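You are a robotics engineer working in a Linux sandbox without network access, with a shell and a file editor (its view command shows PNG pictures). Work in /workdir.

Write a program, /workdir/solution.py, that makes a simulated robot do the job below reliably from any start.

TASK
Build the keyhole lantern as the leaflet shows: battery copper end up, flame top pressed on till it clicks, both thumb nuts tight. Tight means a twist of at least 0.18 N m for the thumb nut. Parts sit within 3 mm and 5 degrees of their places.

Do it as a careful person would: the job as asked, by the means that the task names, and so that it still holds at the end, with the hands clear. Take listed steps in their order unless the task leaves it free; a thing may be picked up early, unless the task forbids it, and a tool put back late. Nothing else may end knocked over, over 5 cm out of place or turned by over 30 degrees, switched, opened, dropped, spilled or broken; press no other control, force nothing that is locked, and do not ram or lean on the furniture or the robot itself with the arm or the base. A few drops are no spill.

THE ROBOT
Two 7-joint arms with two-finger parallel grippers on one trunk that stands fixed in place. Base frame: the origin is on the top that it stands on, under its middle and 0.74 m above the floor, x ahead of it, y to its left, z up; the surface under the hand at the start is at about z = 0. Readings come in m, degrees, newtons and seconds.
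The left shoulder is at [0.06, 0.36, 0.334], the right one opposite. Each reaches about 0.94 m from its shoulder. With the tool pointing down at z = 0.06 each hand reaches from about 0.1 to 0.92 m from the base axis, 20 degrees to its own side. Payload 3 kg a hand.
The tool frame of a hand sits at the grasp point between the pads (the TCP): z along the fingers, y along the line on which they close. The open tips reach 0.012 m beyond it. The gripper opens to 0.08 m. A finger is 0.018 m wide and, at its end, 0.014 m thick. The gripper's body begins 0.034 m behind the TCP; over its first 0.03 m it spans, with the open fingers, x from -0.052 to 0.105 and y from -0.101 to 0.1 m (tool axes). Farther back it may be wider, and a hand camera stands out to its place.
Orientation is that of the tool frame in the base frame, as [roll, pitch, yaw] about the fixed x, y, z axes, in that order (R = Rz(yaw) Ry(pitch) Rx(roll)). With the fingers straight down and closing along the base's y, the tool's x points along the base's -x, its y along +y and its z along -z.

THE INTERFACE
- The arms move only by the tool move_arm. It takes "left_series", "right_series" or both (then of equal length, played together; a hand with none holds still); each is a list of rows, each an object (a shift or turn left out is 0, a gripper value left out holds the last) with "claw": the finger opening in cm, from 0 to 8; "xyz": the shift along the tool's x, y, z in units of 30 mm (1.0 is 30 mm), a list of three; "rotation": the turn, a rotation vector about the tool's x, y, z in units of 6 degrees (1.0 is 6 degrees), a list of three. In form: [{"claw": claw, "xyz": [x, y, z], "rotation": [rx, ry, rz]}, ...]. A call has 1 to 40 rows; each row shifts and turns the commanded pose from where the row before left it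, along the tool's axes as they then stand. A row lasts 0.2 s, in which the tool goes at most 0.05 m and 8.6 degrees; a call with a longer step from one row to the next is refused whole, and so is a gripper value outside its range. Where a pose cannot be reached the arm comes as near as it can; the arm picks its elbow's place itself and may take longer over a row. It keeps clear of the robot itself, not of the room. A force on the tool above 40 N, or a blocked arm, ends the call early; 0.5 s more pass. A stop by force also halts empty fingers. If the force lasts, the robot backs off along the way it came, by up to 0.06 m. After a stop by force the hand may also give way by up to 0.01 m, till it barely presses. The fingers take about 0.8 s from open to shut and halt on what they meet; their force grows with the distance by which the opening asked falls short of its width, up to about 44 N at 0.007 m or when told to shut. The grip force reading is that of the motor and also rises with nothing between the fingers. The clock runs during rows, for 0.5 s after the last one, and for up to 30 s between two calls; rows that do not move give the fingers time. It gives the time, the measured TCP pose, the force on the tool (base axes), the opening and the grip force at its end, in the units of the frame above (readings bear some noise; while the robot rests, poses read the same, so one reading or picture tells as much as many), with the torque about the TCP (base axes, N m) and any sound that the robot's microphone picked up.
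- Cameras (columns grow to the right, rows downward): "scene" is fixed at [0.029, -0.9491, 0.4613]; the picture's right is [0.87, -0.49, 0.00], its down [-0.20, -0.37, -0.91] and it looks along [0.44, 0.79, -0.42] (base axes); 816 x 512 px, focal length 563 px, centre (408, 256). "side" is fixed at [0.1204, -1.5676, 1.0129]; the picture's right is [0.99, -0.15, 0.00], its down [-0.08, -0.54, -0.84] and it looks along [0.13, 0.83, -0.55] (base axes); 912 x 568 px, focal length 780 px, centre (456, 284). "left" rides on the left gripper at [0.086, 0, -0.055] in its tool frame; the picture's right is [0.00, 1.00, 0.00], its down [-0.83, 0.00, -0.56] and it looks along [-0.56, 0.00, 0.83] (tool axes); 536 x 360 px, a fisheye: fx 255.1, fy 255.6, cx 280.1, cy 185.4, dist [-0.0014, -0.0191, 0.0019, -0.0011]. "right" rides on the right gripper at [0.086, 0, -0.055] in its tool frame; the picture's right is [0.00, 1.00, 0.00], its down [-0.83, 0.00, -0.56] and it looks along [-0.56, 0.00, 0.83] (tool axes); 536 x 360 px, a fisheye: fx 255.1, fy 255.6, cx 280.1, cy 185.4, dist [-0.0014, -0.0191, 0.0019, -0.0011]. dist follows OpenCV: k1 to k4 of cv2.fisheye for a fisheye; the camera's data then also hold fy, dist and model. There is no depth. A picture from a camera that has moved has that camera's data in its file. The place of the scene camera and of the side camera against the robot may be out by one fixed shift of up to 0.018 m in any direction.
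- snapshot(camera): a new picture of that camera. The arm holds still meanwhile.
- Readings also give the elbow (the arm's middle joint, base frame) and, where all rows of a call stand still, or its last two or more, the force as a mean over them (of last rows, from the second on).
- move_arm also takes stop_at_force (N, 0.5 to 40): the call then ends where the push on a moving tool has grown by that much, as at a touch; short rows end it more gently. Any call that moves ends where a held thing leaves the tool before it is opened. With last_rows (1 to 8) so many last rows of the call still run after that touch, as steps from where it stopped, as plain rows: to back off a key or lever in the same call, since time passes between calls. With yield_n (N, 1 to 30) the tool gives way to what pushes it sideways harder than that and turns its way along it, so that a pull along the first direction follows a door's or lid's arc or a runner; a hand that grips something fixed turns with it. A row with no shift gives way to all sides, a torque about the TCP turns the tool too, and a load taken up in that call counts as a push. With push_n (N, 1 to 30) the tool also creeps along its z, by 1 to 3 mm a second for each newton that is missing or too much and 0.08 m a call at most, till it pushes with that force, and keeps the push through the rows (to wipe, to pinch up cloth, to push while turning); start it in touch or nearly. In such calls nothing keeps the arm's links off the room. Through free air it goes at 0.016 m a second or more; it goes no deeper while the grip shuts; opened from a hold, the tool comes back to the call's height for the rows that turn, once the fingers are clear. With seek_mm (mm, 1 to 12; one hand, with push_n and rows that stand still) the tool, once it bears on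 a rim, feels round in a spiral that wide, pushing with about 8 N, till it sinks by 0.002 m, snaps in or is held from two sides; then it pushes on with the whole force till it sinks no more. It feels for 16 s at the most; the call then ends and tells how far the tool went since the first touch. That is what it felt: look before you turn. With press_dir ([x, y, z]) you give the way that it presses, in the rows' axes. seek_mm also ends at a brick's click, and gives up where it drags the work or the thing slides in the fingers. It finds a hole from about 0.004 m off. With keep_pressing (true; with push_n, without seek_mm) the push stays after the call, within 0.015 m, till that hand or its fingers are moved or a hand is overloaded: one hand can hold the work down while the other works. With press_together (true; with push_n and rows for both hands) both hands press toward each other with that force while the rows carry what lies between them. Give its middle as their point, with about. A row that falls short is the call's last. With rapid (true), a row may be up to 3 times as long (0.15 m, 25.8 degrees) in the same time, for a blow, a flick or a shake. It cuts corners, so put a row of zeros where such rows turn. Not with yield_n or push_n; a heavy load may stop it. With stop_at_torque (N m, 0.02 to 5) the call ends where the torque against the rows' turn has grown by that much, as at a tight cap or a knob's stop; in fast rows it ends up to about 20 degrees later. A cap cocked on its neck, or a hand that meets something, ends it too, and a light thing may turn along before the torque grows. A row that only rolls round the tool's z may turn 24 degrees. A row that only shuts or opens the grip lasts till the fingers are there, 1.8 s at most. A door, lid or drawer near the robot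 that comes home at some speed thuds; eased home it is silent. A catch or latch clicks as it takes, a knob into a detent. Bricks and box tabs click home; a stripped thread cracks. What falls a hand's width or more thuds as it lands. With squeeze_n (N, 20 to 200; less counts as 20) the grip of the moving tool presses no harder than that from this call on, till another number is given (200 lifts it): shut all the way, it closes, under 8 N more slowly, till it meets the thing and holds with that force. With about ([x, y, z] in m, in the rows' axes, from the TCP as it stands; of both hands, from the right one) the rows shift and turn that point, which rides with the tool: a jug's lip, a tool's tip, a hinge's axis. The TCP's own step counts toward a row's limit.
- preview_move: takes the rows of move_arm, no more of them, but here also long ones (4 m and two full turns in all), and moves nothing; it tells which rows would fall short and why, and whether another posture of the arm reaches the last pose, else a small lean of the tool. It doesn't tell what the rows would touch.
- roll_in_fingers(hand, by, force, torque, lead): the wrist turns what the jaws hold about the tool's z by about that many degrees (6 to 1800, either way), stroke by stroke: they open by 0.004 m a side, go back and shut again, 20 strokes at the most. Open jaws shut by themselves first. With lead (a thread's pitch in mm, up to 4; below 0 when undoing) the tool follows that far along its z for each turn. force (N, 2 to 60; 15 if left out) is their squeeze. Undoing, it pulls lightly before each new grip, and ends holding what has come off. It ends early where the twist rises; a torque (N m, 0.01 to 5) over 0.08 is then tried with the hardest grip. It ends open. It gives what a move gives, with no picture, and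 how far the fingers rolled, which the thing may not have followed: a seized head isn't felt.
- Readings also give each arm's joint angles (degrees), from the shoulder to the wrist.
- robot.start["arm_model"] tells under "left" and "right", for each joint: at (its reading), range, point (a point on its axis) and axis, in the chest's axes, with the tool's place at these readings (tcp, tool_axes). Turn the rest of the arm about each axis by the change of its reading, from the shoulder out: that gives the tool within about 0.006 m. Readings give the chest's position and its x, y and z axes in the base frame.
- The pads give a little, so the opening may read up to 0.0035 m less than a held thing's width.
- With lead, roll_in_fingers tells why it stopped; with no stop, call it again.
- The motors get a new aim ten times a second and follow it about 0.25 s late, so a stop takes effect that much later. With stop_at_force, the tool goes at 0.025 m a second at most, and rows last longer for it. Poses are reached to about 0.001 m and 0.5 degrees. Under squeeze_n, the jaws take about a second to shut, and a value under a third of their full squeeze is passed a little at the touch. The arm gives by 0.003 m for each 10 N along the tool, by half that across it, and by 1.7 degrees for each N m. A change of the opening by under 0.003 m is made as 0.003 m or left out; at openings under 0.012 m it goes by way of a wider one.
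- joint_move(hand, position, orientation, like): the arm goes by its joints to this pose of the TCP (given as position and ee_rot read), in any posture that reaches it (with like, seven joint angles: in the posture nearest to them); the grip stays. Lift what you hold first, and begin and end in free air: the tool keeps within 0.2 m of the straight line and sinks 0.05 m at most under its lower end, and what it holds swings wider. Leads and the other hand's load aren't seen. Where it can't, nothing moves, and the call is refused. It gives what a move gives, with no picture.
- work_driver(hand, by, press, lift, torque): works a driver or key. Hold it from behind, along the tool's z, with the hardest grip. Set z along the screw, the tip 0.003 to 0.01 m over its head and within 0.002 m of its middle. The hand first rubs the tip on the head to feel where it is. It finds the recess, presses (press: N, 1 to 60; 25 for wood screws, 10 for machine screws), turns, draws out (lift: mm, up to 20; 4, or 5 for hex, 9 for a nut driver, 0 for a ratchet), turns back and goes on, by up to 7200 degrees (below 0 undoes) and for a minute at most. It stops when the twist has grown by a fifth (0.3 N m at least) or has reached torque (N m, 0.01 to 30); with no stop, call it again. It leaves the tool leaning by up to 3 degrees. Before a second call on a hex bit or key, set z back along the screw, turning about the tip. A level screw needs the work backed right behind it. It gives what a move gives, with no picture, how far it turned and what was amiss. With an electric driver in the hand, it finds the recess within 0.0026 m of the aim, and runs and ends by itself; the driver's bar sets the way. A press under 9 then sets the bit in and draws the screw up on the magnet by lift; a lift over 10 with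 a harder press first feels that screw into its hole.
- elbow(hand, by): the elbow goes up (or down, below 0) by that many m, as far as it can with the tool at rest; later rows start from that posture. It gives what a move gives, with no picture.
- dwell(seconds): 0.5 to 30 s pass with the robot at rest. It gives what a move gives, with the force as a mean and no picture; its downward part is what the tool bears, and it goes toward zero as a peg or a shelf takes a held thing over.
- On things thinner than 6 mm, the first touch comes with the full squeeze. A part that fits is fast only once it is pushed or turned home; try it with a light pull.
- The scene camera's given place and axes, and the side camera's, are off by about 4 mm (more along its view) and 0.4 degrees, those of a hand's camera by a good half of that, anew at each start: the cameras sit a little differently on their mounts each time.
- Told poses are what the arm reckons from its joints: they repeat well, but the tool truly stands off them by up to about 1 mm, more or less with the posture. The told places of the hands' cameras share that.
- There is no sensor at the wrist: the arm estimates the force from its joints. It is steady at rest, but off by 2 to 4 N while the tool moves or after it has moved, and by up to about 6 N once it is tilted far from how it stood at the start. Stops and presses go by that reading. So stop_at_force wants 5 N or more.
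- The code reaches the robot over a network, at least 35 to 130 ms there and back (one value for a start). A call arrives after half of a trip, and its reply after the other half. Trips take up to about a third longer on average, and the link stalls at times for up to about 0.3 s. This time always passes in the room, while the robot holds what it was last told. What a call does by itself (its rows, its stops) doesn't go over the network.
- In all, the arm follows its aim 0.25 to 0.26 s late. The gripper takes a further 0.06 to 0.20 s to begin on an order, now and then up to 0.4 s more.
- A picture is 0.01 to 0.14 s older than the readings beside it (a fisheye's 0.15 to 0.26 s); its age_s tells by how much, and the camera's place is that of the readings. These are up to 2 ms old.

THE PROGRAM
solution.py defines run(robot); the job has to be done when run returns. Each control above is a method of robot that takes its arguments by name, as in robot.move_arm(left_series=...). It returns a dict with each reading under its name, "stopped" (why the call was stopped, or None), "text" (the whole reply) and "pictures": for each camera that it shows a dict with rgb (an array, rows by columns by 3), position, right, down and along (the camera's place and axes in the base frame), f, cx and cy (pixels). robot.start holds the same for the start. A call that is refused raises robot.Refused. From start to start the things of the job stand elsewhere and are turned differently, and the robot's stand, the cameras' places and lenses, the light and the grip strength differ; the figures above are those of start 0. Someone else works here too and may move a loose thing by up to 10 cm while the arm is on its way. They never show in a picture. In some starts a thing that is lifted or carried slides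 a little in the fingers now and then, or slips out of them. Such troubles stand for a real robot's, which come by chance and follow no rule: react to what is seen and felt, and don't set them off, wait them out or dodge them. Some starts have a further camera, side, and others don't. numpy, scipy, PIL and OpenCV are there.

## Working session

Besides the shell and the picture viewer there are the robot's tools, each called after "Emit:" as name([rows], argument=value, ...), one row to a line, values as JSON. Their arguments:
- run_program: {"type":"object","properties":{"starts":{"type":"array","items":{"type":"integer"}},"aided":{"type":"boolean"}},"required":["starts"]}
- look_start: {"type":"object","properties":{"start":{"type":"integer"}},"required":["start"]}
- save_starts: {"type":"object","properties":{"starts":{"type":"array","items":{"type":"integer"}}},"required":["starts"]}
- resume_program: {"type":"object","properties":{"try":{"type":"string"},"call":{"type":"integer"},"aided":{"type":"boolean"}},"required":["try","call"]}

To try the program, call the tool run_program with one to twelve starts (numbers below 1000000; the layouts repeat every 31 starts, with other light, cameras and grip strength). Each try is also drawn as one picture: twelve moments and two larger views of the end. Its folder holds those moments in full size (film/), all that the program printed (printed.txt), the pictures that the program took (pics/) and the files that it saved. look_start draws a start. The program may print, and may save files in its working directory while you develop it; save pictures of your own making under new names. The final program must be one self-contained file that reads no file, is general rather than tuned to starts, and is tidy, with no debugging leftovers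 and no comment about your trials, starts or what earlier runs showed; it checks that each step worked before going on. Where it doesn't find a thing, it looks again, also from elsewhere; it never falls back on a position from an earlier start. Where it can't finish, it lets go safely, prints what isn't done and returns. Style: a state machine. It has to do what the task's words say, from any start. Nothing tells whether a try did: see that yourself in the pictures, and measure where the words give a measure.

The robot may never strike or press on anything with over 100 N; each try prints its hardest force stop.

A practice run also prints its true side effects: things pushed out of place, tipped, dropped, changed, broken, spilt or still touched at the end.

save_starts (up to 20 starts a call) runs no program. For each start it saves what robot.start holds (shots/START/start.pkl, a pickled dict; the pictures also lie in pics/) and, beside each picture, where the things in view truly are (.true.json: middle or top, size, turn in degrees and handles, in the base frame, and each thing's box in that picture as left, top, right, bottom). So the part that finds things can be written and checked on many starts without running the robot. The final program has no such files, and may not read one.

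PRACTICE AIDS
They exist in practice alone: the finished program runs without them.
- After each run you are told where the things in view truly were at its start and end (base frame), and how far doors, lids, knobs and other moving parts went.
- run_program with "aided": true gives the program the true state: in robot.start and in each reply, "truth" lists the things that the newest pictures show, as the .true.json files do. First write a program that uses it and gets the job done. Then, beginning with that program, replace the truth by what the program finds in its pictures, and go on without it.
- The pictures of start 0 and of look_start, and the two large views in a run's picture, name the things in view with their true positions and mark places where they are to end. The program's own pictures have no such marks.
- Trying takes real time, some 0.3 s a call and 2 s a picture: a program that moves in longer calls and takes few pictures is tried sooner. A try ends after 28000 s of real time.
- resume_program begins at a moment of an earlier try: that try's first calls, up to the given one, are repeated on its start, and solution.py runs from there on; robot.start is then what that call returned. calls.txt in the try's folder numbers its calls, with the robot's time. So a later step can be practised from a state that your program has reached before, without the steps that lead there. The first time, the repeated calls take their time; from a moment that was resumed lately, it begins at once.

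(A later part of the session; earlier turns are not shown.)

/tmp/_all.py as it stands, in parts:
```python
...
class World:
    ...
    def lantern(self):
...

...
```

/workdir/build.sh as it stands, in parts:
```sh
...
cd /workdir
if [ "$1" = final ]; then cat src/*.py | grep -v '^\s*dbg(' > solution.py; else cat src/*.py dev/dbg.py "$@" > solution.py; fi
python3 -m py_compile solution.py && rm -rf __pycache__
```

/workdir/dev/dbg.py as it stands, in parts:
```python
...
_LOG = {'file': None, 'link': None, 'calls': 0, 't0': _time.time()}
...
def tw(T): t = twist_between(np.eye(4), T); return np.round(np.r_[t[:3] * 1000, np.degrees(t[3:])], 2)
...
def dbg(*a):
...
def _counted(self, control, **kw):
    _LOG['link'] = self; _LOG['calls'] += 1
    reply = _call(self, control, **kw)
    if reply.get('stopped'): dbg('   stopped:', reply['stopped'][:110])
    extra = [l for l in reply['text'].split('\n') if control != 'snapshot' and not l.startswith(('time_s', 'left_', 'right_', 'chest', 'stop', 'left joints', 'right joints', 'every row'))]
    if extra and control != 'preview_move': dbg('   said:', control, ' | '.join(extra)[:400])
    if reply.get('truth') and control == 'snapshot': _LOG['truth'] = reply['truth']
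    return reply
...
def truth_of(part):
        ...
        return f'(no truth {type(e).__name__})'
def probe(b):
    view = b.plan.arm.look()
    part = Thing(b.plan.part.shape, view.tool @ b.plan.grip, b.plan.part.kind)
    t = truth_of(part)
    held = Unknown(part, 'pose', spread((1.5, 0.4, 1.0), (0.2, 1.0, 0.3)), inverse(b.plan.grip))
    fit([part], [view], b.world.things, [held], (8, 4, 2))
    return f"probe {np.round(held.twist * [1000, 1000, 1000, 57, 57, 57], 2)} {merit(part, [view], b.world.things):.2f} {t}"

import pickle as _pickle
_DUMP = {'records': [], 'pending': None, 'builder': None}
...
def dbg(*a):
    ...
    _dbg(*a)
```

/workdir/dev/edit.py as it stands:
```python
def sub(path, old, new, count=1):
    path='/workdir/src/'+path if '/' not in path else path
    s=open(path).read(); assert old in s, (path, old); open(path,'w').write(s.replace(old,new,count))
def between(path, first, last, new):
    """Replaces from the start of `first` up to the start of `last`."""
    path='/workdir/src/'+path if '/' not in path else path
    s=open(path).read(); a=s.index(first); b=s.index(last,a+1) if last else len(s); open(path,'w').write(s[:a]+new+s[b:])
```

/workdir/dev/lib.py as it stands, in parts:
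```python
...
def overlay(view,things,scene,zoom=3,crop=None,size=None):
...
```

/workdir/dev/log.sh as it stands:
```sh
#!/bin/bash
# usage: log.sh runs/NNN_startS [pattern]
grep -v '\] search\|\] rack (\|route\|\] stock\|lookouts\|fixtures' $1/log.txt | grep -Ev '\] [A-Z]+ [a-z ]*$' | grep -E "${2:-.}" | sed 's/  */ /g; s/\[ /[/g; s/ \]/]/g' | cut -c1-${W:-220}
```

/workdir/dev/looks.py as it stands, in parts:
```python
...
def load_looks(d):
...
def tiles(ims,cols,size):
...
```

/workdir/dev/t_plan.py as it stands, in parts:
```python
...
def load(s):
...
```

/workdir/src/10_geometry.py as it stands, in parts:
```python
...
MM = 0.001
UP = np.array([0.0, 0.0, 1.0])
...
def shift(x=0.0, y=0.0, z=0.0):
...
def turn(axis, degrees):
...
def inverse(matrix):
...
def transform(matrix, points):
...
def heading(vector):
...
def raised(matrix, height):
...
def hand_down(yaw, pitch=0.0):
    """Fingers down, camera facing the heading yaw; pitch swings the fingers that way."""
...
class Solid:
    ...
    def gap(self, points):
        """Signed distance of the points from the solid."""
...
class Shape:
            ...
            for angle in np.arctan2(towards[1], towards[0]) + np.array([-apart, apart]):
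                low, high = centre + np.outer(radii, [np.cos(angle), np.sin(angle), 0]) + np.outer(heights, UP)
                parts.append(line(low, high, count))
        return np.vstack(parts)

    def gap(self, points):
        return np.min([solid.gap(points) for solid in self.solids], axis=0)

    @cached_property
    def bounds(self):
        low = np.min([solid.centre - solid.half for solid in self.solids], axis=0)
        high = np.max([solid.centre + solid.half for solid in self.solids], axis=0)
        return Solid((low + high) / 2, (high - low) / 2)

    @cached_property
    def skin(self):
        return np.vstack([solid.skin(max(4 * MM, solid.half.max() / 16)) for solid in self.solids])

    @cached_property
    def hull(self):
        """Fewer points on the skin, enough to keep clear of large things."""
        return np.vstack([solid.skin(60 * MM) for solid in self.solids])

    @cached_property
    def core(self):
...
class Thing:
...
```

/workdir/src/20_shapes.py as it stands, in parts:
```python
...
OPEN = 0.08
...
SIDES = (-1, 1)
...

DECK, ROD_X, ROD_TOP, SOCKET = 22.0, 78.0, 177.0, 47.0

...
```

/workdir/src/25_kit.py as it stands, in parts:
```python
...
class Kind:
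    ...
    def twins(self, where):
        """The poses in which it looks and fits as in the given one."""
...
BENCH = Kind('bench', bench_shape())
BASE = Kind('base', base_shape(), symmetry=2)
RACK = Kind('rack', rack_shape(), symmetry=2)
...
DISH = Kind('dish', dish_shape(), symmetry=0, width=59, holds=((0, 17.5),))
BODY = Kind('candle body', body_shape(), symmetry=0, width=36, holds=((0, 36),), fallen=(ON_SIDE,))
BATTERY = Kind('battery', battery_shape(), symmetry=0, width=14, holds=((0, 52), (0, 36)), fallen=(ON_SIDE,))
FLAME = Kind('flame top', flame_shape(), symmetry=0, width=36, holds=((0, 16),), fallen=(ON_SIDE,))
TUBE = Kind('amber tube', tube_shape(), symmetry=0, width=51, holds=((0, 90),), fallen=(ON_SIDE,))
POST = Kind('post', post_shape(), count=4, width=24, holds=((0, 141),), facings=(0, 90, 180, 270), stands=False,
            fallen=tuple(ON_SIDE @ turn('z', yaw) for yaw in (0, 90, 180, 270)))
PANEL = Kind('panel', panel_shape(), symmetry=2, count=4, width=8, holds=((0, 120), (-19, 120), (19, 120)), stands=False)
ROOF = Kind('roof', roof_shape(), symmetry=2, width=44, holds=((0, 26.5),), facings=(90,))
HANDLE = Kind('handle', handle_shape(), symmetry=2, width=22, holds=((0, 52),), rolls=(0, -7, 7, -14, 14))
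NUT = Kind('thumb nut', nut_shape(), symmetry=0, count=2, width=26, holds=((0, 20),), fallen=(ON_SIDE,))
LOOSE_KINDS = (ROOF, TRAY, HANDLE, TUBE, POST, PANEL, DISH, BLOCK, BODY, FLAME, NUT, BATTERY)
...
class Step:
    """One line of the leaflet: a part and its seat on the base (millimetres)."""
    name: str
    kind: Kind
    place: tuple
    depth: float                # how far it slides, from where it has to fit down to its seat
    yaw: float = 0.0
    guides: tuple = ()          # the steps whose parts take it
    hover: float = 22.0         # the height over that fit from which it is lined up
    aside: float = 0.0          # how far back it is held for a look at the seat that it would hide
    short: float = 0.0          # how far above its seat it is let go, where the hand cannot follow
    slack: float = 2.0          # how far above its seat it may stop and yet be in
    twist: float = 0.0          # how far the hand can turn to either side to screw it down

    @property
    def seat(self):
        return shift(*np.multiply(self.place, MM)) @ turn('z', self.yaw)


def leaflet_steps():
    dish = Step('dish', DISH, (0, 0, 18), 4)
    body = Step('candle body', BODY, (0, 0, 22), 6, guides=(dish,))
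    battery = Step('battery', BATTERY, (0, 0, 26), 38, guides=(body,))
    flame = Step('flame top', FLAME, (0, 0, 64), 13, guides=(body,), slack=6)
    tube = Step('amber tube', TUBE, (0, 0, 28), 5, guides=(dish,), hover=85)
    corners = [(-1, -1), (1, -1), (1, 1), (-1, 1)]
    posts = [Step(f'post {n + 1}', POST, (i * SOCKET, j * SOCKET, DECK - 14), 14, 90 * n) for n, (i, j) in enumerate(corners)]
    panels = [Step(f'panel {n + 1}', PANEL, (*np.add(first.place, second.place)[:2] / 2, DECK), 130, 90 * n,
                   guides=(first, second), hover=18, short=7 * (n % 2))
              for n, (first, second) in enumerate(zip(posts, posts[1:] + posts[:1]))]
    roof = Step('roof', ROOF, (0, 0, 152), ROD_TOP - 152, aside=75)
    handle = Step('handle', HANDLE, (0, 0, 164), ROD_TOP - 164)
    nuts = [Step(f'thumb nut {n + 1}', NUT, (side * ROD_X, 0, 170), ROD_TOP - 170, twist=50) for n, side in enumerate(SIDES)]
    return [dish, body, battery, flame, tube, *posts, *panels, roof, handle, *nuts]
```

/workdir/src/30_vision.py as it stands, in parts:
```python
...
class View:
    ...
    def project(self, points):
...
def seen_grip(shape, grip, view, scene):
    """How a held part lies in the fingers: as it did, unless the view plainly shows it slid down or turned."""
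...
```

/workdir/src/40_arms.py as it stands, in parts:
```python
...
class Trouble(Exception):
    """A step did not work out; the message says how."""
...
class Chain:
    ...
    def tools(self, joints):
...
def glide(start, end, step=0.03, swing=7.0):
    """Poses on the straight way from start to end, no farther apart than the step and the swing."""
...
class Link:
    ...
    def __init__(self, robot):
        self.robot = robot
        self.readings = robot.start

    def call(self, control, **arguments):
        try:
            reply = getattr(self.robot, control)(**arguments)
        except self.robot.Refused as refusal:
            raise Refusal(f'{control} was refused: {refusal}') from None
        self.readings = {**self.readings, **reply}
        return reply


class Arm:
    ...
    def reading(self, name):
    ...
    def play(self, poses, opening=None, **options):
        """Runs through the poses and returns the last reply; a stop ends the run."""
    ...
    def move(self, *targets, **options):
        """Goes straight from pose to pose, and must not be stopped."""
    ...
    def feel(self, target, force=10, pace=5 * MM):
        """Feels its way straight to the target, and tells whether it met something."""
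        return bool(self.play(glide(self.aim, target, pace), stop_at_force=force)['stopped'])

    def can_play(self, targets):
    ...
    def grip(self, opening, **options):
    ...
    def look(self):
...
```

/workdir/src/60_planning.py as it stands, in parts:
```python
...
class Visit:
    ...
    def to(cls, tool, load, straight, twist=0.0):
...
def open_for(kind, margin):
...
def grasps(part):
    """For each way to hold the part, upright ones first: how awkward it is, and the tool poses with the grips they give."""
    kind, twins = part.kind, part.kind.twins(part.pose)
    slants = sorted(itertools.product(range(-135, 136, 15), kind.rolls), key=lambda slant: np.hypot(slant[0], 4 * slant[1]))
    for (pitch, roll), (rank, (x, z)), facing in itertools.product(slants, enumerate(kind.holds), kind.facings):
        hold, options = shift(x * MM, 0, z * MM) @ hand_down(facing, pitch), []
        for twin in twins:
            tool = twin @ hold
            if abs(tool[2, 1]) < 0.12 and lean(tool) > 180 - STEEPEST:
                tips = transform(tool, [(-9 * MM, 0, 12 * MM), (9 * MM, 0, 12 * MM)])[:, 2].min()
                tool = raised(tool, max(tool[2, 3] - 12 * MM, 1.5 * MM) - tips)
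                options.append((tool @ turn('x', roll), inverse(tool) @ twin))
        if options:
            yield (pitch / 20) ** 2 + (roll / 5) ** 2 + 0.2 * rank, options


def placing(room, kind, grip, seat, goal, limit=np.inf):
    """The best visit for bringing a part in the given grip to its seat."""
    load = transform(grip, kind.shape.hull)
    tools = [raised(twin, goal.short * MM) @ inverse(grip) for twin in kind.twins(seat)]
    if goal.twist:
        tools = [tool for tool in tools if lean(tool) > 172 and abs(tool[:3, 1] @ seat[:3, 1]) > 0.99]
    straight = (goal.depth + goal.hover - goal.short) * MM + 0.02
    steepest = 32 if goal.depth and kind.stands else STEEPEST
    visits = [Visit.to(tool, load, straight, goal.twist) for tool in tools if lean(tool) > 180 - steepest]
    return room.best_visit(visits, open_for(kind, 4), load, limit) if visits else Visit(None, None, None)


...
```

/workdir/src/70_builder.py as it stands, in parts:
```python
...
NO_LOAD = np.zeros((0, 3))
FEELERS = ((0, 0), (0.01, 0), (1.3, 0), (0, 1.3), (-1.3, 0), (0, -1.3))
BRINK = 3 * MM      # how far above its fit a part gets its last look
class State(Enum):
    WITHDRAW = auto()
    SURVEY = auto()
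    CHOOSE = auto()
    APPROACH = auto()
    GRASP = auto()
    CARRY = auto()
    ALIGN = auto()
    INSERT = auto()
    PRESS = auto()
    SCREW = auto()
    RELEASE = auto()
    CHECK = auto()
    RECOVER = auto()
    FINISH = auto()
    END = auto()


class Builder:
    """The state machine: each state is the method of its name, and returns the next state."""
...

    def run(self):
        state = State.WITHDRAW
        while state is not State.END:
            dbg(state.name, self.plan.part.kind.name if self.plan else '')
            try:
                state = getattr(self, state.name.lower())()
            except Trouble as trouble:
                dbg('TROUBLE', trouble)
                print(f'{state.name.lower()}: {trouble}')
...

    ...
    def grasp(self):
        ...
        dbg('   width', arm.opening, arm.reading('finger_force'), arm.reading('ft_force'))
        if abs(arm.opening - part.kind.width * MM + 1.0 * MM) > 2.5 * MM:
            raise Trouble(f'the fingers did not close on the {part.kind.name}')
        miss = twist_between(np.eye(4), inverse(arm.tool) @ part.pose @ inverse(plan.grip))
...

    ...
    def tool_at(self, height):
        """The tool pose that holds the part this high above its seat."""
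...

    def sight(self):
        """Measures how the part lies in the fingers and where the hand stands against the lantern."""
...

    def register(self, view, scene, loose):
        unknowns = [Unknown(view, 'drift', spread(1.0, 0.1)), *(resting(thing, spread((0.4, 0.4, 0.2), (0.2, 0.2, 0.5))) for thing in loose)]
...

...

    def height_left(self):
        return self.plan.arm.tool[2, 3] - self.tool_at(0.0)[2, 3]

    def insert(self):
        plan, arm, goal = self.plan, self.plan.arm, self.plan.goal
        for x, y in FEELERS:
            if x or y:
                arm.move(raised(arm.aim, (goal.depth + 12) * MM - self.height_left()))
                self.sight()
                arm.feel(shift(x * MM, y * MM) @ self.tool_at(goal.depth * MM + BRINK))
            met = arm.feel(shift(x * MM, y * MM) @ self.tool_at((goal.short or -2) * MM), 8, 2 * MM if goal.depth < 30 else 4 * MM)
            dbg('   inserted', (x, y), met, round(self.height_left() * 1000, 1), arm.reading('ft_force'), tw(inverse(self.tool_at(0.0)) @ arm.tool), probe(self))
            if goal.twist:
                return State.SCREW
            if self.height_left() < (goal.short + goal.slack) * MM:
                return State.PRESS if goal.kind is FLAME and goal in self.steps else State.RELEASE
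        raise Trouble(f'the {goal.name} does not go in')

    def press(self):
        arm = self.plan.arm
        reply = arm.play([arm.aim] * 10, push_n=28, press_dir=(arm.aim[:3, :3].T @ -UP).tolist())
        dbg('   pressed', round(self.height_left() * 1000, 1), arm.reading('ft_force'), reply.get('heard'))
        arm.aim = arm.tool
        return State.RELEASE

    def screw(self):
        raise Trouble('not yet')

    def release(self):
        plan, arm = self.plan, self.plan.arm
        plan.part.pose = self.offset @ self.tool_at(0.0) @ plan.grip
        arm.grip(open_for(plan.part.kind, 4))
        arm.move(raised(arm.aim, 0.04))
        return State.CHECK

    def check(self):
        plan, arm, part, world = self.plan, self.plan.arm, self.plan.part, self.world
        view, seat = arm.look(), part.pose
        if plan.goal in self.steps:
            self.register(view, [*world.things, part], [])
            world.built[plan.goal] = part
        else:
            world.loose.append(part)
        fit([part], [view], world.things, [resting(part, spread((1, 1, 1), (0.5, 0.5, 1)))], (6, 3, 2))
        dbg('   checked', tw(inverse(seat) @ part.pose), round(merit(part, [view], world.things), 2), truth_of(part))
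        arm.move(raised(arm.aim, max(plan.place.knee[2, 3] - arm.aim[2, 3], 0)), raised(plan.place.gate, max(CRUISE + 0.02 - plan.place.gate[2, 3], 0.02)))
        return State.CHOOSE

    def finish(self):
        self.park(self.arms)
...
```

```bash
cd /workdir && cat > /tmp/e1.py <<'EOF'
exec(open('/workdir/dev/edit.py').read())
# kit
sub('25_kit.py',"width=36, holds=((0, 36),)","width=36, holds=((0, 32), (0, 38))")
sub('25_kit.py',"holds=((0, 52), (0, 36))","holds=((0, 46), (0, 52), (0, 36))")
sub('25_kit.py',"holds=((0, 90),)","holds=((0, 84), (0, 92))")
sub('25_kit.py',"holds=((0, 141),)","holds=((0, 130), (0, 141))")
sub('25_kit.py',"holds=((0, 120), (-19, 120), (19, 120))","holds=((0, 112), (-19, 112), (19, 112))")
sub('25_kit.py',"holds=((0, 52),), rolls","holds=((0, 48), (0, 53)), rolls")
sub('25_kit.py',"    short: float = 0.0          # how far above its seat it is let go, where the hand cannot follow\n",
 "    floor: float = 0.0          # how low the fingertips may go; a part let go short is tamped home\n")
sub('25_kit.py',"38, guides=(body,))","38, guides=(body,), floor=66)")
sub('25_kit.py',"hover=18, short=7 * (n % 2))","hover=18, floor=137 if n % 2 else 129)")
sub('25_kit.py',"""        return shift(*np.multiply(self.place, MM)) @ turn('z', self.yaw)
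""","""        return shift(*np.multiply(self.place, MM)) @ turn('z', self.yaw)

    def short(self, tool):
        \"\"\"How far the hand has to stay above the pose that would seat the part.\"\"\"
        return max(self.floor * MM - tip_height(tool), 0.0)
""")
sub('20_shapes.py',"""DECK, ROD_X,""","""def tip_height(tool):
    return transform(tool, [(side * 9 * MM, 0, 12 * MM) for side in SIDES])[:, 2].min()


DECK, ROD_X,""")
sub('60_planning.py',"""                tips = transform(tool, [(-9 * MM, 0, 12 * MM), (9 * MM, 0, 12 * MM)])[:, 2].min()
                tool = raised(tool, max(tool[2, 3] - 12 * MM, 1.5 * MM) - tips)
""","""                tool = raised(tool, max(tool[2, 3] - 12 * MM, 1.5 * MM) - tip_height(tool))
""")
sub('60_planning.py',"+ 0.2 * rank","+ rank")
sub('60_planning.py',"tools = [raised(twin, goal.short * MM) @ inverse(grip) for twin in kind.twins(seat)]\n",
 "tools = [twin @ inverse(grip) for twin in kind.twins(seat)]\n    short = goal.short(tools[0])\n")
sub('60_planning.py',"(goal.depth + goal.hover - goal.short) * MM + 0.02","(goal.depth + goal.hover) * MM + 0.02 - short")
sub('60_planning.py',"Visit.to(tool, load, straight, goal.twist) for","Visit.to(raised(tool, short), load, straight, goal.twist) for")
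# arms
sub('40_arms.py',"        self.readings = robot.start\n","        self.readings = robot.start\n        self.sounds = ''\n")
sub('40_arms.py',"        self.readings = {**self.readings, **reply}\n","        self.readings = {**self.readings, **reply}\n        self.sounds += str(reply.get('heard') or '')\n")
sub('40_arms.py',"""        return bool(self.play(glide(self.aim, target, pace), stop_at_force=force)['stopped'])
""","""        reply = self.play(glide(self.aim, target, pace), stop_at_force=force)
        if 'leant' in reply['text']:
            self.barred.append(target)
            raise Trouble(f'the {self.side} arm touched something')
        return bool(reply['stopped'])
""")
between('70_builder.py',"    def sight(self):","    def register(",'''    def holding(self):
        """Whether the fingers are shut on something as wide as the part."""
        arm = self.plan.arm
        return arm.reading('finger_force') > 8 and abs(arm.opening - (self.plan.part.kind.width - 1) * MM) < 2.5 * MM

    def sight(self):
        """Measures how the part lies in the fingers and where the hand stands against the lantern."""
        plan, arm, part, world = self.plan, self.plan.arm, self.plan.part, self.world
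        view = arm.look()
        if not self.holding():
            raise Trouble(f'the {part.kind.name} has slipped out of the fingers')
        plan.grip = seen_grip(part.shape, plan.grip, view, world.things)
        part.pose = view.tool @ plan.grip
        dbg('   sighted', truth_of(part))
        if plan.goal in self.steps:
            self.register(view, [*world.things, part], [world.built[guide] for guide in plan.goal.guides])

''')
between('70_builder.py',"    def height_left(self):","    def screw(",'''    def height_left(self):
        return self.plan.arm.tool[2, 3] - self.tool_at(0.0)[2, 3]

    def insert(self):
        plan, arm, goal = self.plan, self.plan.arm, self.plan.goal
        self.link.sounds = ''
        for attempt, (x, y) in enumerate(FEELERS):
            aside = shift(x * MM, y * MM)
            if attempt:
                arm.move(raised(arm.aim, (goal.depth + 12) * MM - self.height_left()))
                self.sight()
                arm.feel(aside @ self.tool_at(goal.depth * MM + BRINK))
            short = goal.short(self.tool_at(0.0))
            met = arm.feel(aside @ self.tool_at(short or -2 * MM), 8, 2 * MM if goal.depth < 30 else 4 * MM)
            dbg('   inserted', (x, y), met, round(self.height_left() * 1000, 1), round(short * 1000, 1), tw(inverse(self.tool_at(0.0)) @ arm.tool), probe(self))
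            if goal.twist:
                return State.SCREW
            if self.height_left() < short + goal.slack * MM:
                return State.PRESS if goal.kind is FLAME and goal in self.steps else State.RELEASE
        raise Trouble(f'the {goal.name} does not go in')

    def press(self):
        arm = self.plan.arm
        for push in (24, 30, 30):
            arm.play([arm.aim] * 10, push_n=push, press_dir=(arm.aim[:3, :3].T @ -UP).tolist())
            dbg('   pressed', push, round(self.height_left() * 1000, 1), arm.reading('ft_force'), self.link.sounds)
            arm.aim = arm.tool
            if 'snap' in self.link.sounds or 'click' in self.link.sounds:
                return State.RELEASE
        raise Trouble('the flame top does not click')

''')
between('70_builder.py',"    def release(self):","    def check(",'''    def release(self):
        plan, arm = self.plan, self.plan.arm
        plan.part.pose = self.offset @ self.tool_at(0.0) @ plan.grip
        arm.grip(open_for(plan.part.kind, 4))
        arm.move(raised(arm.aim, 0.04))
        return State.TAMP if plan.goal.floor else State.CHECK

    def tamp(self):
        """Pushes the part home with shut fingers, and so feels whether it is home."""
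        plan, arm, part = self.plan, self.plan.arm, self.plan.part
        top = transform(inverse(self.offset) @ part.pose, UP * part.shape.crown)
        tool = shift(*top) @ hand_down(heading(-arm.aim[:3, 0])) @ shift(z=-12 * MM)
        arm.move(raised(tool, arm.aim[2, 3] - tool[2, 3]), opening=0.0)
        met = arm.feel(raised(tool, -5 * MM), 10, 3 * MM)
        left = arm.tool[2, 3] - tool[2, 3]
        dbg('   tamped', met, round(left * 1000, 1))
        arm.move(raised(tool, 0.03))
        arm.grip(OPEN / 2)
        return State.CHECK

''')
sub('70_builder.py',"    RELEASE = auto()\n","    RELEASE = auto()\n    TAMP = auto()\n")
sub('70_builder.py',"FEELERS = ((0, 0), (0.01, 0),","FEELERS = ((0, 0), (0, 0),")
sub('70_builder.py',"        if abs(arm.opening - part.kind.width * MM + 1.0 * MM) > 2.5 * MM:\n","        if not self.holding():\n")
sub('10_geometry.py',"""    @cached_property
    def skin(self):
        return np.vstack([solid.skin(max""","""    @cached_property
    def crown(self):
        \"\"\"The height of its top in the middle.\"\"\"
        heights = np.arange(0, 0.2, 0.1 * MM)
        return heights[self.gap(np.outer(heights, UP)) <= 0].max()

    @cached_property
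    def skin(self):
        return np.vstack([solid.skin(max""")
between('dev/dbg.py',"def probe(b):","import pickle as _pickle",'''def probe(b):
    if not _LOG.get('truth'): return ''
    view = b.plan.arm.look()
    return truth_of(Thing(b.plan.part.shape, view.tool @ b.plan.grip, b.plan.part.kind))

''')
sub('dev/dbg.py',"_LOG['link'] = self; _LOG['calls'] += 1","_LOG['link'] = self; _LOG['calls'] += control != 'preview_move'")
open('/workdir/dev/dbg.py','a').write('''    if a and isinstance(a[0], str) and a[0] in State.__members__: _checkpoint(a[0])

import io as _io, zlib as _zlib
def _named(b):
    names = {('class', k): v for k, v in globals().items() if isinstance(v, type) and k in 'Thing Camera Chain Arm World Planner Plan Visit Step Shape Solid Link'.split()}
    for kind in (BENCH, BASE, RACK, *LOOSE_KINDS): names['kind', kind.name] = kind; names['shape', kind.name] = kind.shape
    for step in b.steps: names['step', step.name] = step
    names['link',] = b.link; names['stand',] = b.world.stand; names['steps',] = b.steps
    for arm in b.arms: names['chain', arm.side] = arm.chain
    return names
def _checkpoint(state):
    b = _DUMP['builder']; ids = {id(v): k for k, v in _named(b).items()}
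    class P(_pickle.Pickler):
        def persistent_id(self, o): return ('none',) if isinstance(o, View) else ('class', o.__name__) if isinstance(o, type) and o is globals().get(o.__name__) and o.__module__ == Thing.__module__ else ids.get(id(o))
    f = _io.BytesIO(); P(f).dump(b.__dict__)
    with open('states.pkl', 'ab') as out: _pickle.dump((_LOG['calls'], b.link.readings['time_s'], state, _zlib.compress(f.getvalue())), out)
def _restore(robot, calls, blob):
    b = Builder(robot); names = _named(b)
    class U(_pickle.Unpickler):
        def persistent_load(self, k): return globals()[k[1]] if k[0] == 'class' else names.get(k)
    fresh = dict(b.__dict__)
    b.__dict__.update(U(_io.BytesIO(_zlib.decompress(blob))).load())
    for old, new in zip([*fresh['arms'], fresh['world'], fresh['planner']], [*b.arms, b.world, b.planner]): new.__dict__ = {**old.__dict__, **new.__dict__}
    b.views = []; _LOG['calls'] = calls; _LOG['link'] = b.link
    return b
''')
sub('70_builder.py',"""    def run(self):
        state = State.WITHDRAW
""","""    def run(self, state=State.WITHDRAW):
""")
EOF
python3 /tmp/e1.py && cat > dev/resume.py <<'EOF'
"""usage: resume.py RUN CALL [extra.py]: builds a solution that goes on from the state entered at that log call number."""
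import sys, pickle, subprocess
run, call = sys.argv[1], int(sys.argv[2])
f = open(f'{run}/states.pkl', 'rb'); states = []
try:
    while True: states.append(pickle.load(f))
except EOFError: pass
n, t, state, blob = next(s for s in states if s[0] == call)
lines = [l.split() for l in open(f'{run}/calls.txt')]
print('state', state, 'time', t, 'calls.txt:', [l for l in lines if l and l[0].isdigit() and abs(float(l[1]) - t) < 0.06])
extra = open(sys.argv[3]).read() if len(sys.argv) > 3 else 'def go(b, state): b.run(state)\n'
open('/tmp/_resume.py', 'w').write(f"\n{extra}\ndef run(robot):\n    go(_restore(robot, {n}, {blob!r}), State.{state})\n")
subprocess.run(['bash', '/workdir/build.sh', '/tmp/_resume.py'])
EOF
bash build.sh
```

```text
(no output)
```

Emit:
run_program(starts=[6], aided=true)

```text
start 6: the program ran to its end; ended at 551 s after 419 calls; force stops 0; side effects: none; picture: runs/018_start6/film.png
truly, at the start (base frame, m): grooved post middle [0.392, 0.371, 0.084], turned -95.0 degrees; lantern panel middle [0.357, 0.234, 0.072], turned -95.0 degrees; grooved post middle [0.471, 0.364, 0.084], turned -95.0 degrees; lantern panel middle [0.398, 0.231, 0.072], turned -95.0 degrees; grooved post middle [0.386, 0.311, 0.084], turned -95.0 degrees; lantern panel middle [0.44, 0.227, 0.072], turned -95.0 degrees; grooved post middle [0.466, 0.304, 0.084], turned -95.0 degrees; lantern panel middle [0.482, 0.223, 0.072], turned -95.0 degrees; candle dish middle [0.161, 0.069, 0.008], turned 37.0 degrees; candle body middle [0.147, -0.244, 0.021], turned 149.0 degrees; battery middle [0.336, -0.227, 0.025], turned 105.0 degrees; amber tube middle [0.135, -0.02, 0.049], turned -90.0 degrees; lantern roof middle [0.462, -0.413, 0.015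], turned 37.0 degrees; lantern handle middle [0.452, -0.042, 0.027], turned 96.0 degrees; flame top middle [0.208, -0.203, 0.02], turned -1.0 degrees; thumb nut middle [0.293, -0.333, 0.009], turned -82.0 degrees
truly, at the end (base frame, m): grooved post middle [0.362, -0.042, 0.08], turned 90.0 degrees; lantern panel middle [0.357, 0.234, 0.072], turned -95.0 degrees; grooved post middle [0.471, 0.364, 0.084], turned -95.0 degrees; lantern panel middle [0.398, 0.231, 0.072], turned -95.0 degrees; grooved post middle [0.361, 0.051, 0.08], turned -179.0 degrees; lantern panel middle [0.44, 0.227, 0.072], turned -95.0 degrees; grooved post middle [0.465, 0.304, 0.084], turned -95.0 degrees; lantern panel middle [0.482, 0.223, 0.072], turned -95.0 degrees; candle dish middle [0.315, 0.003, 0.026], turned 83.0 degrees; candle body middle [0.315, 0.003, 0.043], turned 135.0 degrees; amber tube middle [0.315, 0.003, 0.077], turned -30.0 degrees; lantern roof middle [0.462, -0.413, 0.015], turned 37.0 degrees; lantern handle middle [0.58, 0.54, 0.027], turned 180.0 degrees; flame top middle [0.315, 0.003, 0.084], turned -15.0 degrees; thumb nut middle [0.293, -0.333, 0.009], turned -82.0 degrees; thumb nut middle [0.245, -0.127, 0.009], turned 65.0 degrees
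grasp: stopped in row 4 (left hand): the held thing left the tool; the commanded pose is now the measured one
```

```bash
cd /workdir && W=175 bash dev/log.sh runs/018_start6 'inserted|pressed|tamped|said|plan|TROUBLE' | head -40;  W=175 bash dev/log.sh runs/018_start6 | tail -22
```

```text
[40 54s] plan dish left (160.8,68.3,17.2) yaw 75.0 lean 180.0 7.2
[68 111s] inserted (0, 0) True 0.5 0.0 [-0.12 0.34 -0.47 -0.17 0.1 0.1] TRUE-est [-0.3 -0.4 -0.1] yaw 142.5 tilt 0 z [0.018, 0.033]
[73 117s] plan candle body left (146.4,-244.4,34.1) yaw 60.0 lean 165.0 5.9
[74 121s] plan candle body left (146.4,-244.4,34.1) yaw 45.0 lean 165.0 6.2
[75 124s] plan candle body left (146.4,-244.4,34.1) yaw 75.0 lean 165.0 6.4
[76 128s] plan candle body left (146.4,-244.4,34.1) yaw 30.0 lean 165.0 7.6
[78 135s] plan clear spot left (146.4,-244.4,35.1) yaw 45.0 lean 150.0 3.9
[104 173s] inserted (0, 0) True 1.2 0.0 [0.18 0.25 -1.49 0.15 -0.12 -0.08] TRUE-est [0.1 -0.2 0.1] yaw -76.0 tilt 3 z [0.0, 0.044]
[109 180s] plan candle body left (339.9,539.8,32.4) yaw 135.0 lean 179.8 1.1
[135 214s] inserted (0, 0) True 0.7 0.0 [-0.2 -0.21 -0.7 -0.03 0.02 0.08] TRUE-est [0. 0.9 -0.7] yaw 254.6 tilt 0 z [0.022, 0.064]
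[140 221s] plan battery left (335.1,-227.9,46.0) yaw 0.0 lean 180.0 2.3
[165 252s] inserted (0, 0) False 5.8 5.5 [0.32 0.25 -5.84 -0.21 0.14 0.19] TRUE-est [0. 1.1 -0.1] yaw 284.7 tilt 0 z [0.032, 0.082]
[169 258s] tamped True 0.4
[174 264s] plan flame top left (207.5,-203.5,15.7) yaw 60.0 lean 180.0 1.3
[199 297s] inserted (0, 0) False 0.2 0.0 [-0.15 0.06 -0.2 -0.1 0.22 -0.] TRUE-est [-0. 0.4 0.6] yaw 118.5 tilt 0 z [0.065, 0.105]
[200 299s] said: move_arm heard: snap
[200 299s] pressed 24 -2.5 [-0.2 2.8 23.3] snap
[205 306s] plan amber tube left (134.1,-20.8,86.1) yaw 0.0 lean 165.0 1.9
[230 339s] inserted (0, 0) True 0.8 0.0 [-1.11 0.79 -0.49 -0.05 0.21 -0.08] TRUE-est [-0.1 -0.3 -0.8] yaw 90.4 tilt 0 z [0.028, 0.126]
[235 344s] plan clear spot left (450.8,-43.0,48.4) yaw 96.1 lean 180.0 1.5
[262 378s] inserted (0, 0) False 0.5 0.0 [-0.35 0.3 -0.49 0. 0.03 0.1] TRUE-est [-0.5 -0.1 0.1] yaw 180.1 tilt 0 z [0.0, 0.054]
[267 384s] plan post 1 left (391.0,370.4,141.8) yaw -5.0 lean 180.0 1.2
[292 423s] inserted (0, 0) True 14.2 0.0 [-0.46 -0.3 -14.24 -0.08 0.13 -0.16] TRUE-est [1.8 -0.3 -0.2] yaw 0.3 tilt 1 z [0.022, 0.166]
[299 429s] inserted (0, 0) True 14.3 0.0 [-0.46 0.1 -14.31 -0.08 0.03 0.32] TRUE-est [0.7 0.5 -0.4] yaw -0.2 tilt 1 z [0.022, 0.166]
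[306 436s] inserted (1.3, 0) True 14.1 0.0 [-1.64 -0.26 -14.05 0.39 -0.07 -0.18] TRUE-est [1.6 0.2 -0.1] yaw 0.3 tilt 1 z [0.022, 0.166]
[313 444s] inserted (0, 1.3) False 0.3 0.0 [0.13 1.26 -0.28 0.01 0. -0.19] TRUE-est [1. -0.8 -0.2] yaw 0.3 tilt 0 z [0.008, 0.152]
[318 451s] plan post 2 right (385.7,310.7,141.7) yaw -94.9 lean 180.0 0.8
[347 494s] inserted (0, 0) True 14.0 0.0 [-0.52 0.32 -13.96 -0.19 0.01 0.] TRUE-est [1.3 -0.7 0.2] yaw 0.4 tilt 1 z [0.022, 0.166]
[354 501s] inserted (0, 0) True 14.1 0.0 [-0.14 0.08 -14.05 0.33 -0.14 -0.] TRUE-est [1.4 0.1 0.1] yaw 0.4 tilt 1 z [0.022, 0.166]
[361 507s] inserted (1.3, 0) True 13.9 0.0 [-1.11 -0.22 -13.93 -0.16 0.04 -0.01] TRUE-est [1.4 -0.4 -0.1] yaw 0.4 tilt 1 z [0.022, 0.166]
[368 514s] inserted (0, 1.3) True 14.0 0.0 [-0.81 1.76 -13.98 -0.27 0.04 -0.01] TRUE-est [1.3 -0.3 0.1] yaw 0.4 tilt 1 z [0.022, 0.166]
[375 522s] inserted (-1.3, 0) False 0.3 0.0 [1.2 -0.17 -0.28 0.23 -0. 0.] TRUE-est [0.6 0.3 -0.2] yaw 0.4 tilt 1 z [0.008, 0.152]
[380 528s] plan post 3 left (465.4,303.6,141.8) yaw 174.9 lean 180.0 0.9
[396 551s] TROUBLE stopped in row 4 (left hand): the held thing left the tool; the commanded pose is now the measured one
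[357 503s] sighted TRUE-est [1.6 -0.8 0.] yaw 0.4 tilt 1 z [0.034, 0.178]
[357 503s] drift [-0.56 -1.19 0.06] [-0.05 -0.05 0.11] []
[359 506s] stopped: stopped in row 5 (right hand): the force on the tool changed by as much as was asked; the commanded pose now l
[361 507s] inserted (1.3, 0) True 13.9 0.0 [-1.11 -0.22 -13.93 -0.16 0.04 -0.01] TRUE-est [1.4 -0.4 -0.1] yaw 0.4 tilt 1 z [0.022, 0.166]
[364 509s] held 0.65 0.59 [0.03 0.08 0.21]
[364 509s] sighted TRUE-est [1.6 -0.3 -0.2] yaw 0.4 tilt 1 z [0.034, 0.178]
[364 509s] drift [-0.47 -1.13 0.] [-0.05 -0.04 0.11] []
[366 513s] stopped: stopped in row 5 (right hand): the force on the tool changed by as much as was asked; the commanded pose now l
[368 514s] inserted (0, 1.3) True 14.0 0.0 [-0.81 1.76 -13.98 -0.27 0.04 -0.01] TRUE-est [1.3 -0.3 0.1] yaw 0.4 tilt 1 z [0.022, 0.166]
[371 516s] held 0.64 0.60 [0.01 0.08 0.27]
[371 516s] sighted TRUE-est [1.6 -0.1 0.4] yaw 0.4 tilt 1 z [0.033, 0.178]
[371 516s] drift [-0.56 -0.99 0.17] [-0.1 -0.05 0.13] []
[375 522s] inserted (-1.3, 0) False 0.3 0.0 [1.2 -0.17 -0.28 0.23 -0. 0.] TRUE-est [0.6 0.3 -0.2] yaw 0.4 tilt 1 z [0.008, 0.152]
[379 526s] drift [-0.78 -0.55 0.04] [-0.05 -0.02 0.02] []
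[379 526s] checked [-0.07 0.22 -0.26 -0.03 0.06 0.21] 0.5 TRUE-est [1. 0.1 0.2] yaw 0.3 tilt 0 z [0.008, 0.152]
[380 528s] plan post 3 left (465.4,303.6,141.8) yaw 174.9 lean 180.0 0.9
[387 542s] located [-0.43 0.14 0.53 -0.01 -0. 0.41] 0.7 TRUE-est [0.4 -0.1 -0.4] yaw -0.3 tilt 0 z [0.012, 0.156]
[391 546s] located [0.05 -0.03 0.02 -0.01 -0.01 -0.07] 0.72 TRUE-est [0.5 -0. -0.4] yaw -0.2 tilt 0 z [0.012, 0.156]
[393 548s] width 0.024 28.0 [0.7 -0.3 0.1]
[395 550s] gripped [0.06 0.15 -0.02 0.11 0.01 0.01] TRUE-est [0.5 -0.1 -0.1] yaw -0.2 tilt 0 z [0.012, 0.156]
[396 551s] stopped: stopped in row 4 (left hand): the held thing left the tool; the commanded pose is now the measured one
[396 551s] TROUBLE stopped in row 4 (left hand): the held thing left the tool; the commanded pose is now the measured one
```

```bash
cd /workdir && W=175 bash dev/log.sh runs/018_start6 | awk -F'[][ ]' '$2>=267 && $2<=354' | grep -v stopped; cat dev/t_held.py; grep -A1 "refused" runs/018_start6/log.txt | cut -c1-250 | head
```

```text
[267 384s] plan post 1 left (391.0,370.4,141.8) yaw -5.0 lean 180.0 1.2
[271 394s] located [-0.34 0.44 0.21 0. -0.01 -0.06] 0.46 TRUE-est [0.5 0.3 -0.1] yaw 0.1 tilt 0 z [0.012, 0.156]
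[275 398s] located [-0. 0.35 0.53 -0. -0. -0.03] 0.51 TRUE-est [0.2 0.3 -0.6] yaw 0.1 tilt 0 z [0.012, 0.156]
[277 400s] width 0.024 28.3 [0.4 -0.5 -0.6]
[279 402s] gripped [0.41 -0.06 0. -0.21 -0.1 -0.31] TRUE-est [0.3 0.4 -0.7] yaw 0.3 tilt 0 z [0.012, 0.156]
[280 404s] place (361.2,-42.8,138.0) yaw -179.5 lean 179.9 0.1
[284 414s] held 0.59 0.68 [0. -0.06 1.27]
[284 414s] sighted TRUE-est [1. 0.3 0.1] yaw -0.2 tilt 0 z [0.043, 0.188]
[284 414s] drift [-0.76 -0.64 -0.18] [-0.04 0.02 0.06] []
[288 418s] held 0.79 0.71 [0.01 -0.01 0.04]
[288 418s] sighted TRUE-est [1.2 0.5 -0.8] yaw 0.3 tilt 1 z [0.031, 0.176]
[288 418s] drift [-0.58 -0.38 -0.22] [-0.05 -0. 0.08] []
[292 423s] inserted (0, 0) True 14.2 0.0 [-0.46 -0.3 -14.24 -0.08 0.13 -0.16] TRUE-est [1.8 -0.3 -0.2] yaw 0.3 tilt 1 z [0.022, 0.166]
[295 425s] held 0.79 0.71 [0.02 -0.03 0.05]
[295 425s] sighted TRUE-est [0.8 0.6 0.2] yaw 0.3 tilt 1 z [0.033, 0.178]
[295 425s] drift [-0.78 -0.49 -0.04] [-0.04 0.02 0.07] []
[299 429s] inserted (0, 0) True 14.3 0.0 [-0.46 0.1 -14.31 -0.08 0.03 0.32] TRUE-est [0.7 0.5 -0.4] yaw -0.2 tilt 1 z [0.022, 0.166]
[302 432s] held 0.78 0.71 [0.01 0. 0.06]
[302 432s] sighted TRUE-est [1.1 0.1 -0.2] yaw -0.2 tilt 1 z [0.034, 0.178]
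[302 432s] drift [-0.6 -0.44 -0.29] [-0.04 0.03 0.08] []
[306 436s] inserted (1.3, 0) True 14.1 0.0 [-1.64 -0.26 -14.05 0.39 -0.07 -0.18] TRUE-est [1.6 0.2 -0.1] yaw 0.3 tilt 1 z [0.022, 0.166]
[309 438s] held 0.77 0.70 [0.02 0.02 0.13]
[309 438s] sighted TRUE-est [1.6 -0.1 -0.5] yaw 0.3 tilt 1 z [0.033, 0.178]
[309 438s] drift [-0.62 -0.55 -0.18] [-0.07 0.02 0.06] []
[313 444s] inserted (0, 1.3) False 0.3 0.0 [0.13 1.26 -0.28 0.01 0. -0.19] TRUE-est [1. -0.8 -0.2] yaw 0.3 tilt 0 z [0.008, 0.152]
[317 448s] drift [-0.81 -0.98 -0.07] [-0.04 -0.03 0.15] []
[317 448s] checked [-0.44 -0.04 -0. 0.02 0.22 0.1] 0.71 TRUE-est [1.2 1. -0.1] yaw 0.4 tilt 0 z [0.008, 0.152]
[318 451s] plan post 2 right (385.7,310.7,141.7) yaw -94.9 lean 180.0 0.8
[326 468s] located [-0.13 0.2 0.24 -0. -0. -0.44] 0.58 TRUE-est [0. 0.2 -0.1] yaw 0.4 tilt 0 z [0.012, 0.156]
[330 473s] located [-0.08 0.04 0.11 -0.01 0. -0.08] 0.58 TRUE-est [-0. 0.1 -0.2] yaw 0.4 tilt 0 z [0.012, 0.156]
[332 475s] width 0.024 27.5 [0.2 1.1 -0.1]
[334 476s] gripped [-0.06 -0.11 0.2 0.09 -0. -0.26] TRUE-est [0.2 -0.1 -0.1] yaw -0.3 tilt 0 z [0.012, 0.156]
[335 478s] place (359.9,51.2,138.1) yaw -179.5 lean 180.0 0.1
[339 484s] held 0.51 0.57 [0.03 -0.09 1.]
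[339 484s] sighted TRUE-est [1.5 0.2 -0.4] yaw 0.4 tilt 0 z [0.044, 0.188]
[339 484s] drift [-0.71 -0.9 0.21] [-0.05 -0.04 0.1] []
[343 489s] held 0.67 0.60 [0.04 -0.02 0.1]
[343 489s] sighted TRUE-est [1.6 -0.2 -0.6] yaw 0.4 tilt 1 z [0.031, 0.176]
[343 489s] drift [-0.55 -1.06 -0.02] [-0.09 -0.04 0.14] []
[347 494s] inserted (0, 0) True 14.0 0.0 [-0.52 0.32 -13.96 -0.19 0.01 0.] TRUE-est [1.3 -0.7 0.2] yaw 0.4 tilt 1 z [0.022, 0.166]
[350 496s] held 0.67 0.59 [0.04 -0. 0.09]
[350 496s] sighted TRUE-est [1.2 -0.2 0.1] yaw 0.4 tilt 1 z [0.034, 0.178]
[350 496s] drift [-0.62 -1.11 0.16] [-0.04 -0.05 0.12] []
[354 501s] inserted (0, 0) True 14.1 0.0 [-0.14 0.08 -14.05 0.33 -0.14 -0.] TRUE-est [1.4 0.1 0.1] yaw 0.4 tilt 1 z [0.022, 0.166]
exec(open('/workdir/dev/looks.py').read())
recs,cams=load_looks(sys.argv[1]); t0=time.time(); n=0
for r in recs:
    if r.get('held') and r['state'] in ('ALIGN','INSERT') and (len(sys.argv)<3 or re.search(sys.argv[2],r['goal'])):
        print(r['call'],r['goal'],end=' '); n+=1
        seen_grip(r['thing'].shape,r['grip'],r['view'],[t for t in r['scene'].values() if t is not r['thing']])
print((time.time()-t0)/n)
```

```bash
cd /workdir && cat > /tmp/t.py <<'EOF'
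exec(open('/workdir/dev/looks.py').read())
recs,cams=load_looks('runs/018_start6')
R={r['call']:r for r in recs}
ims=[]
for c,g in ((284,279),(339,334)):
    r=R[c]; r['thing'].pose=r['tool']@R[g]['grip']
    v=r['view']
    p=v.project(transform(r['thing'].pose,np.array([[0,0,0.014]])))[0].astype(int)
    for dots in (0,1):
        keep=v.rgb; v.rgb=np.clip(keep*1.5,0,255)
        im=overlay(v,[r['thing']] if dots else [],list(r['scene'].values()),zoom=5); v.rgb=keep
        ims.append(im[(p[1]-30)*5:(p[1]+70)*5,(p[0]-50)*5:(p[0]+50)*5])
tiles(ims,2,500)
EOF
python3 /tmp/t.py
```

```text
(no output)
```

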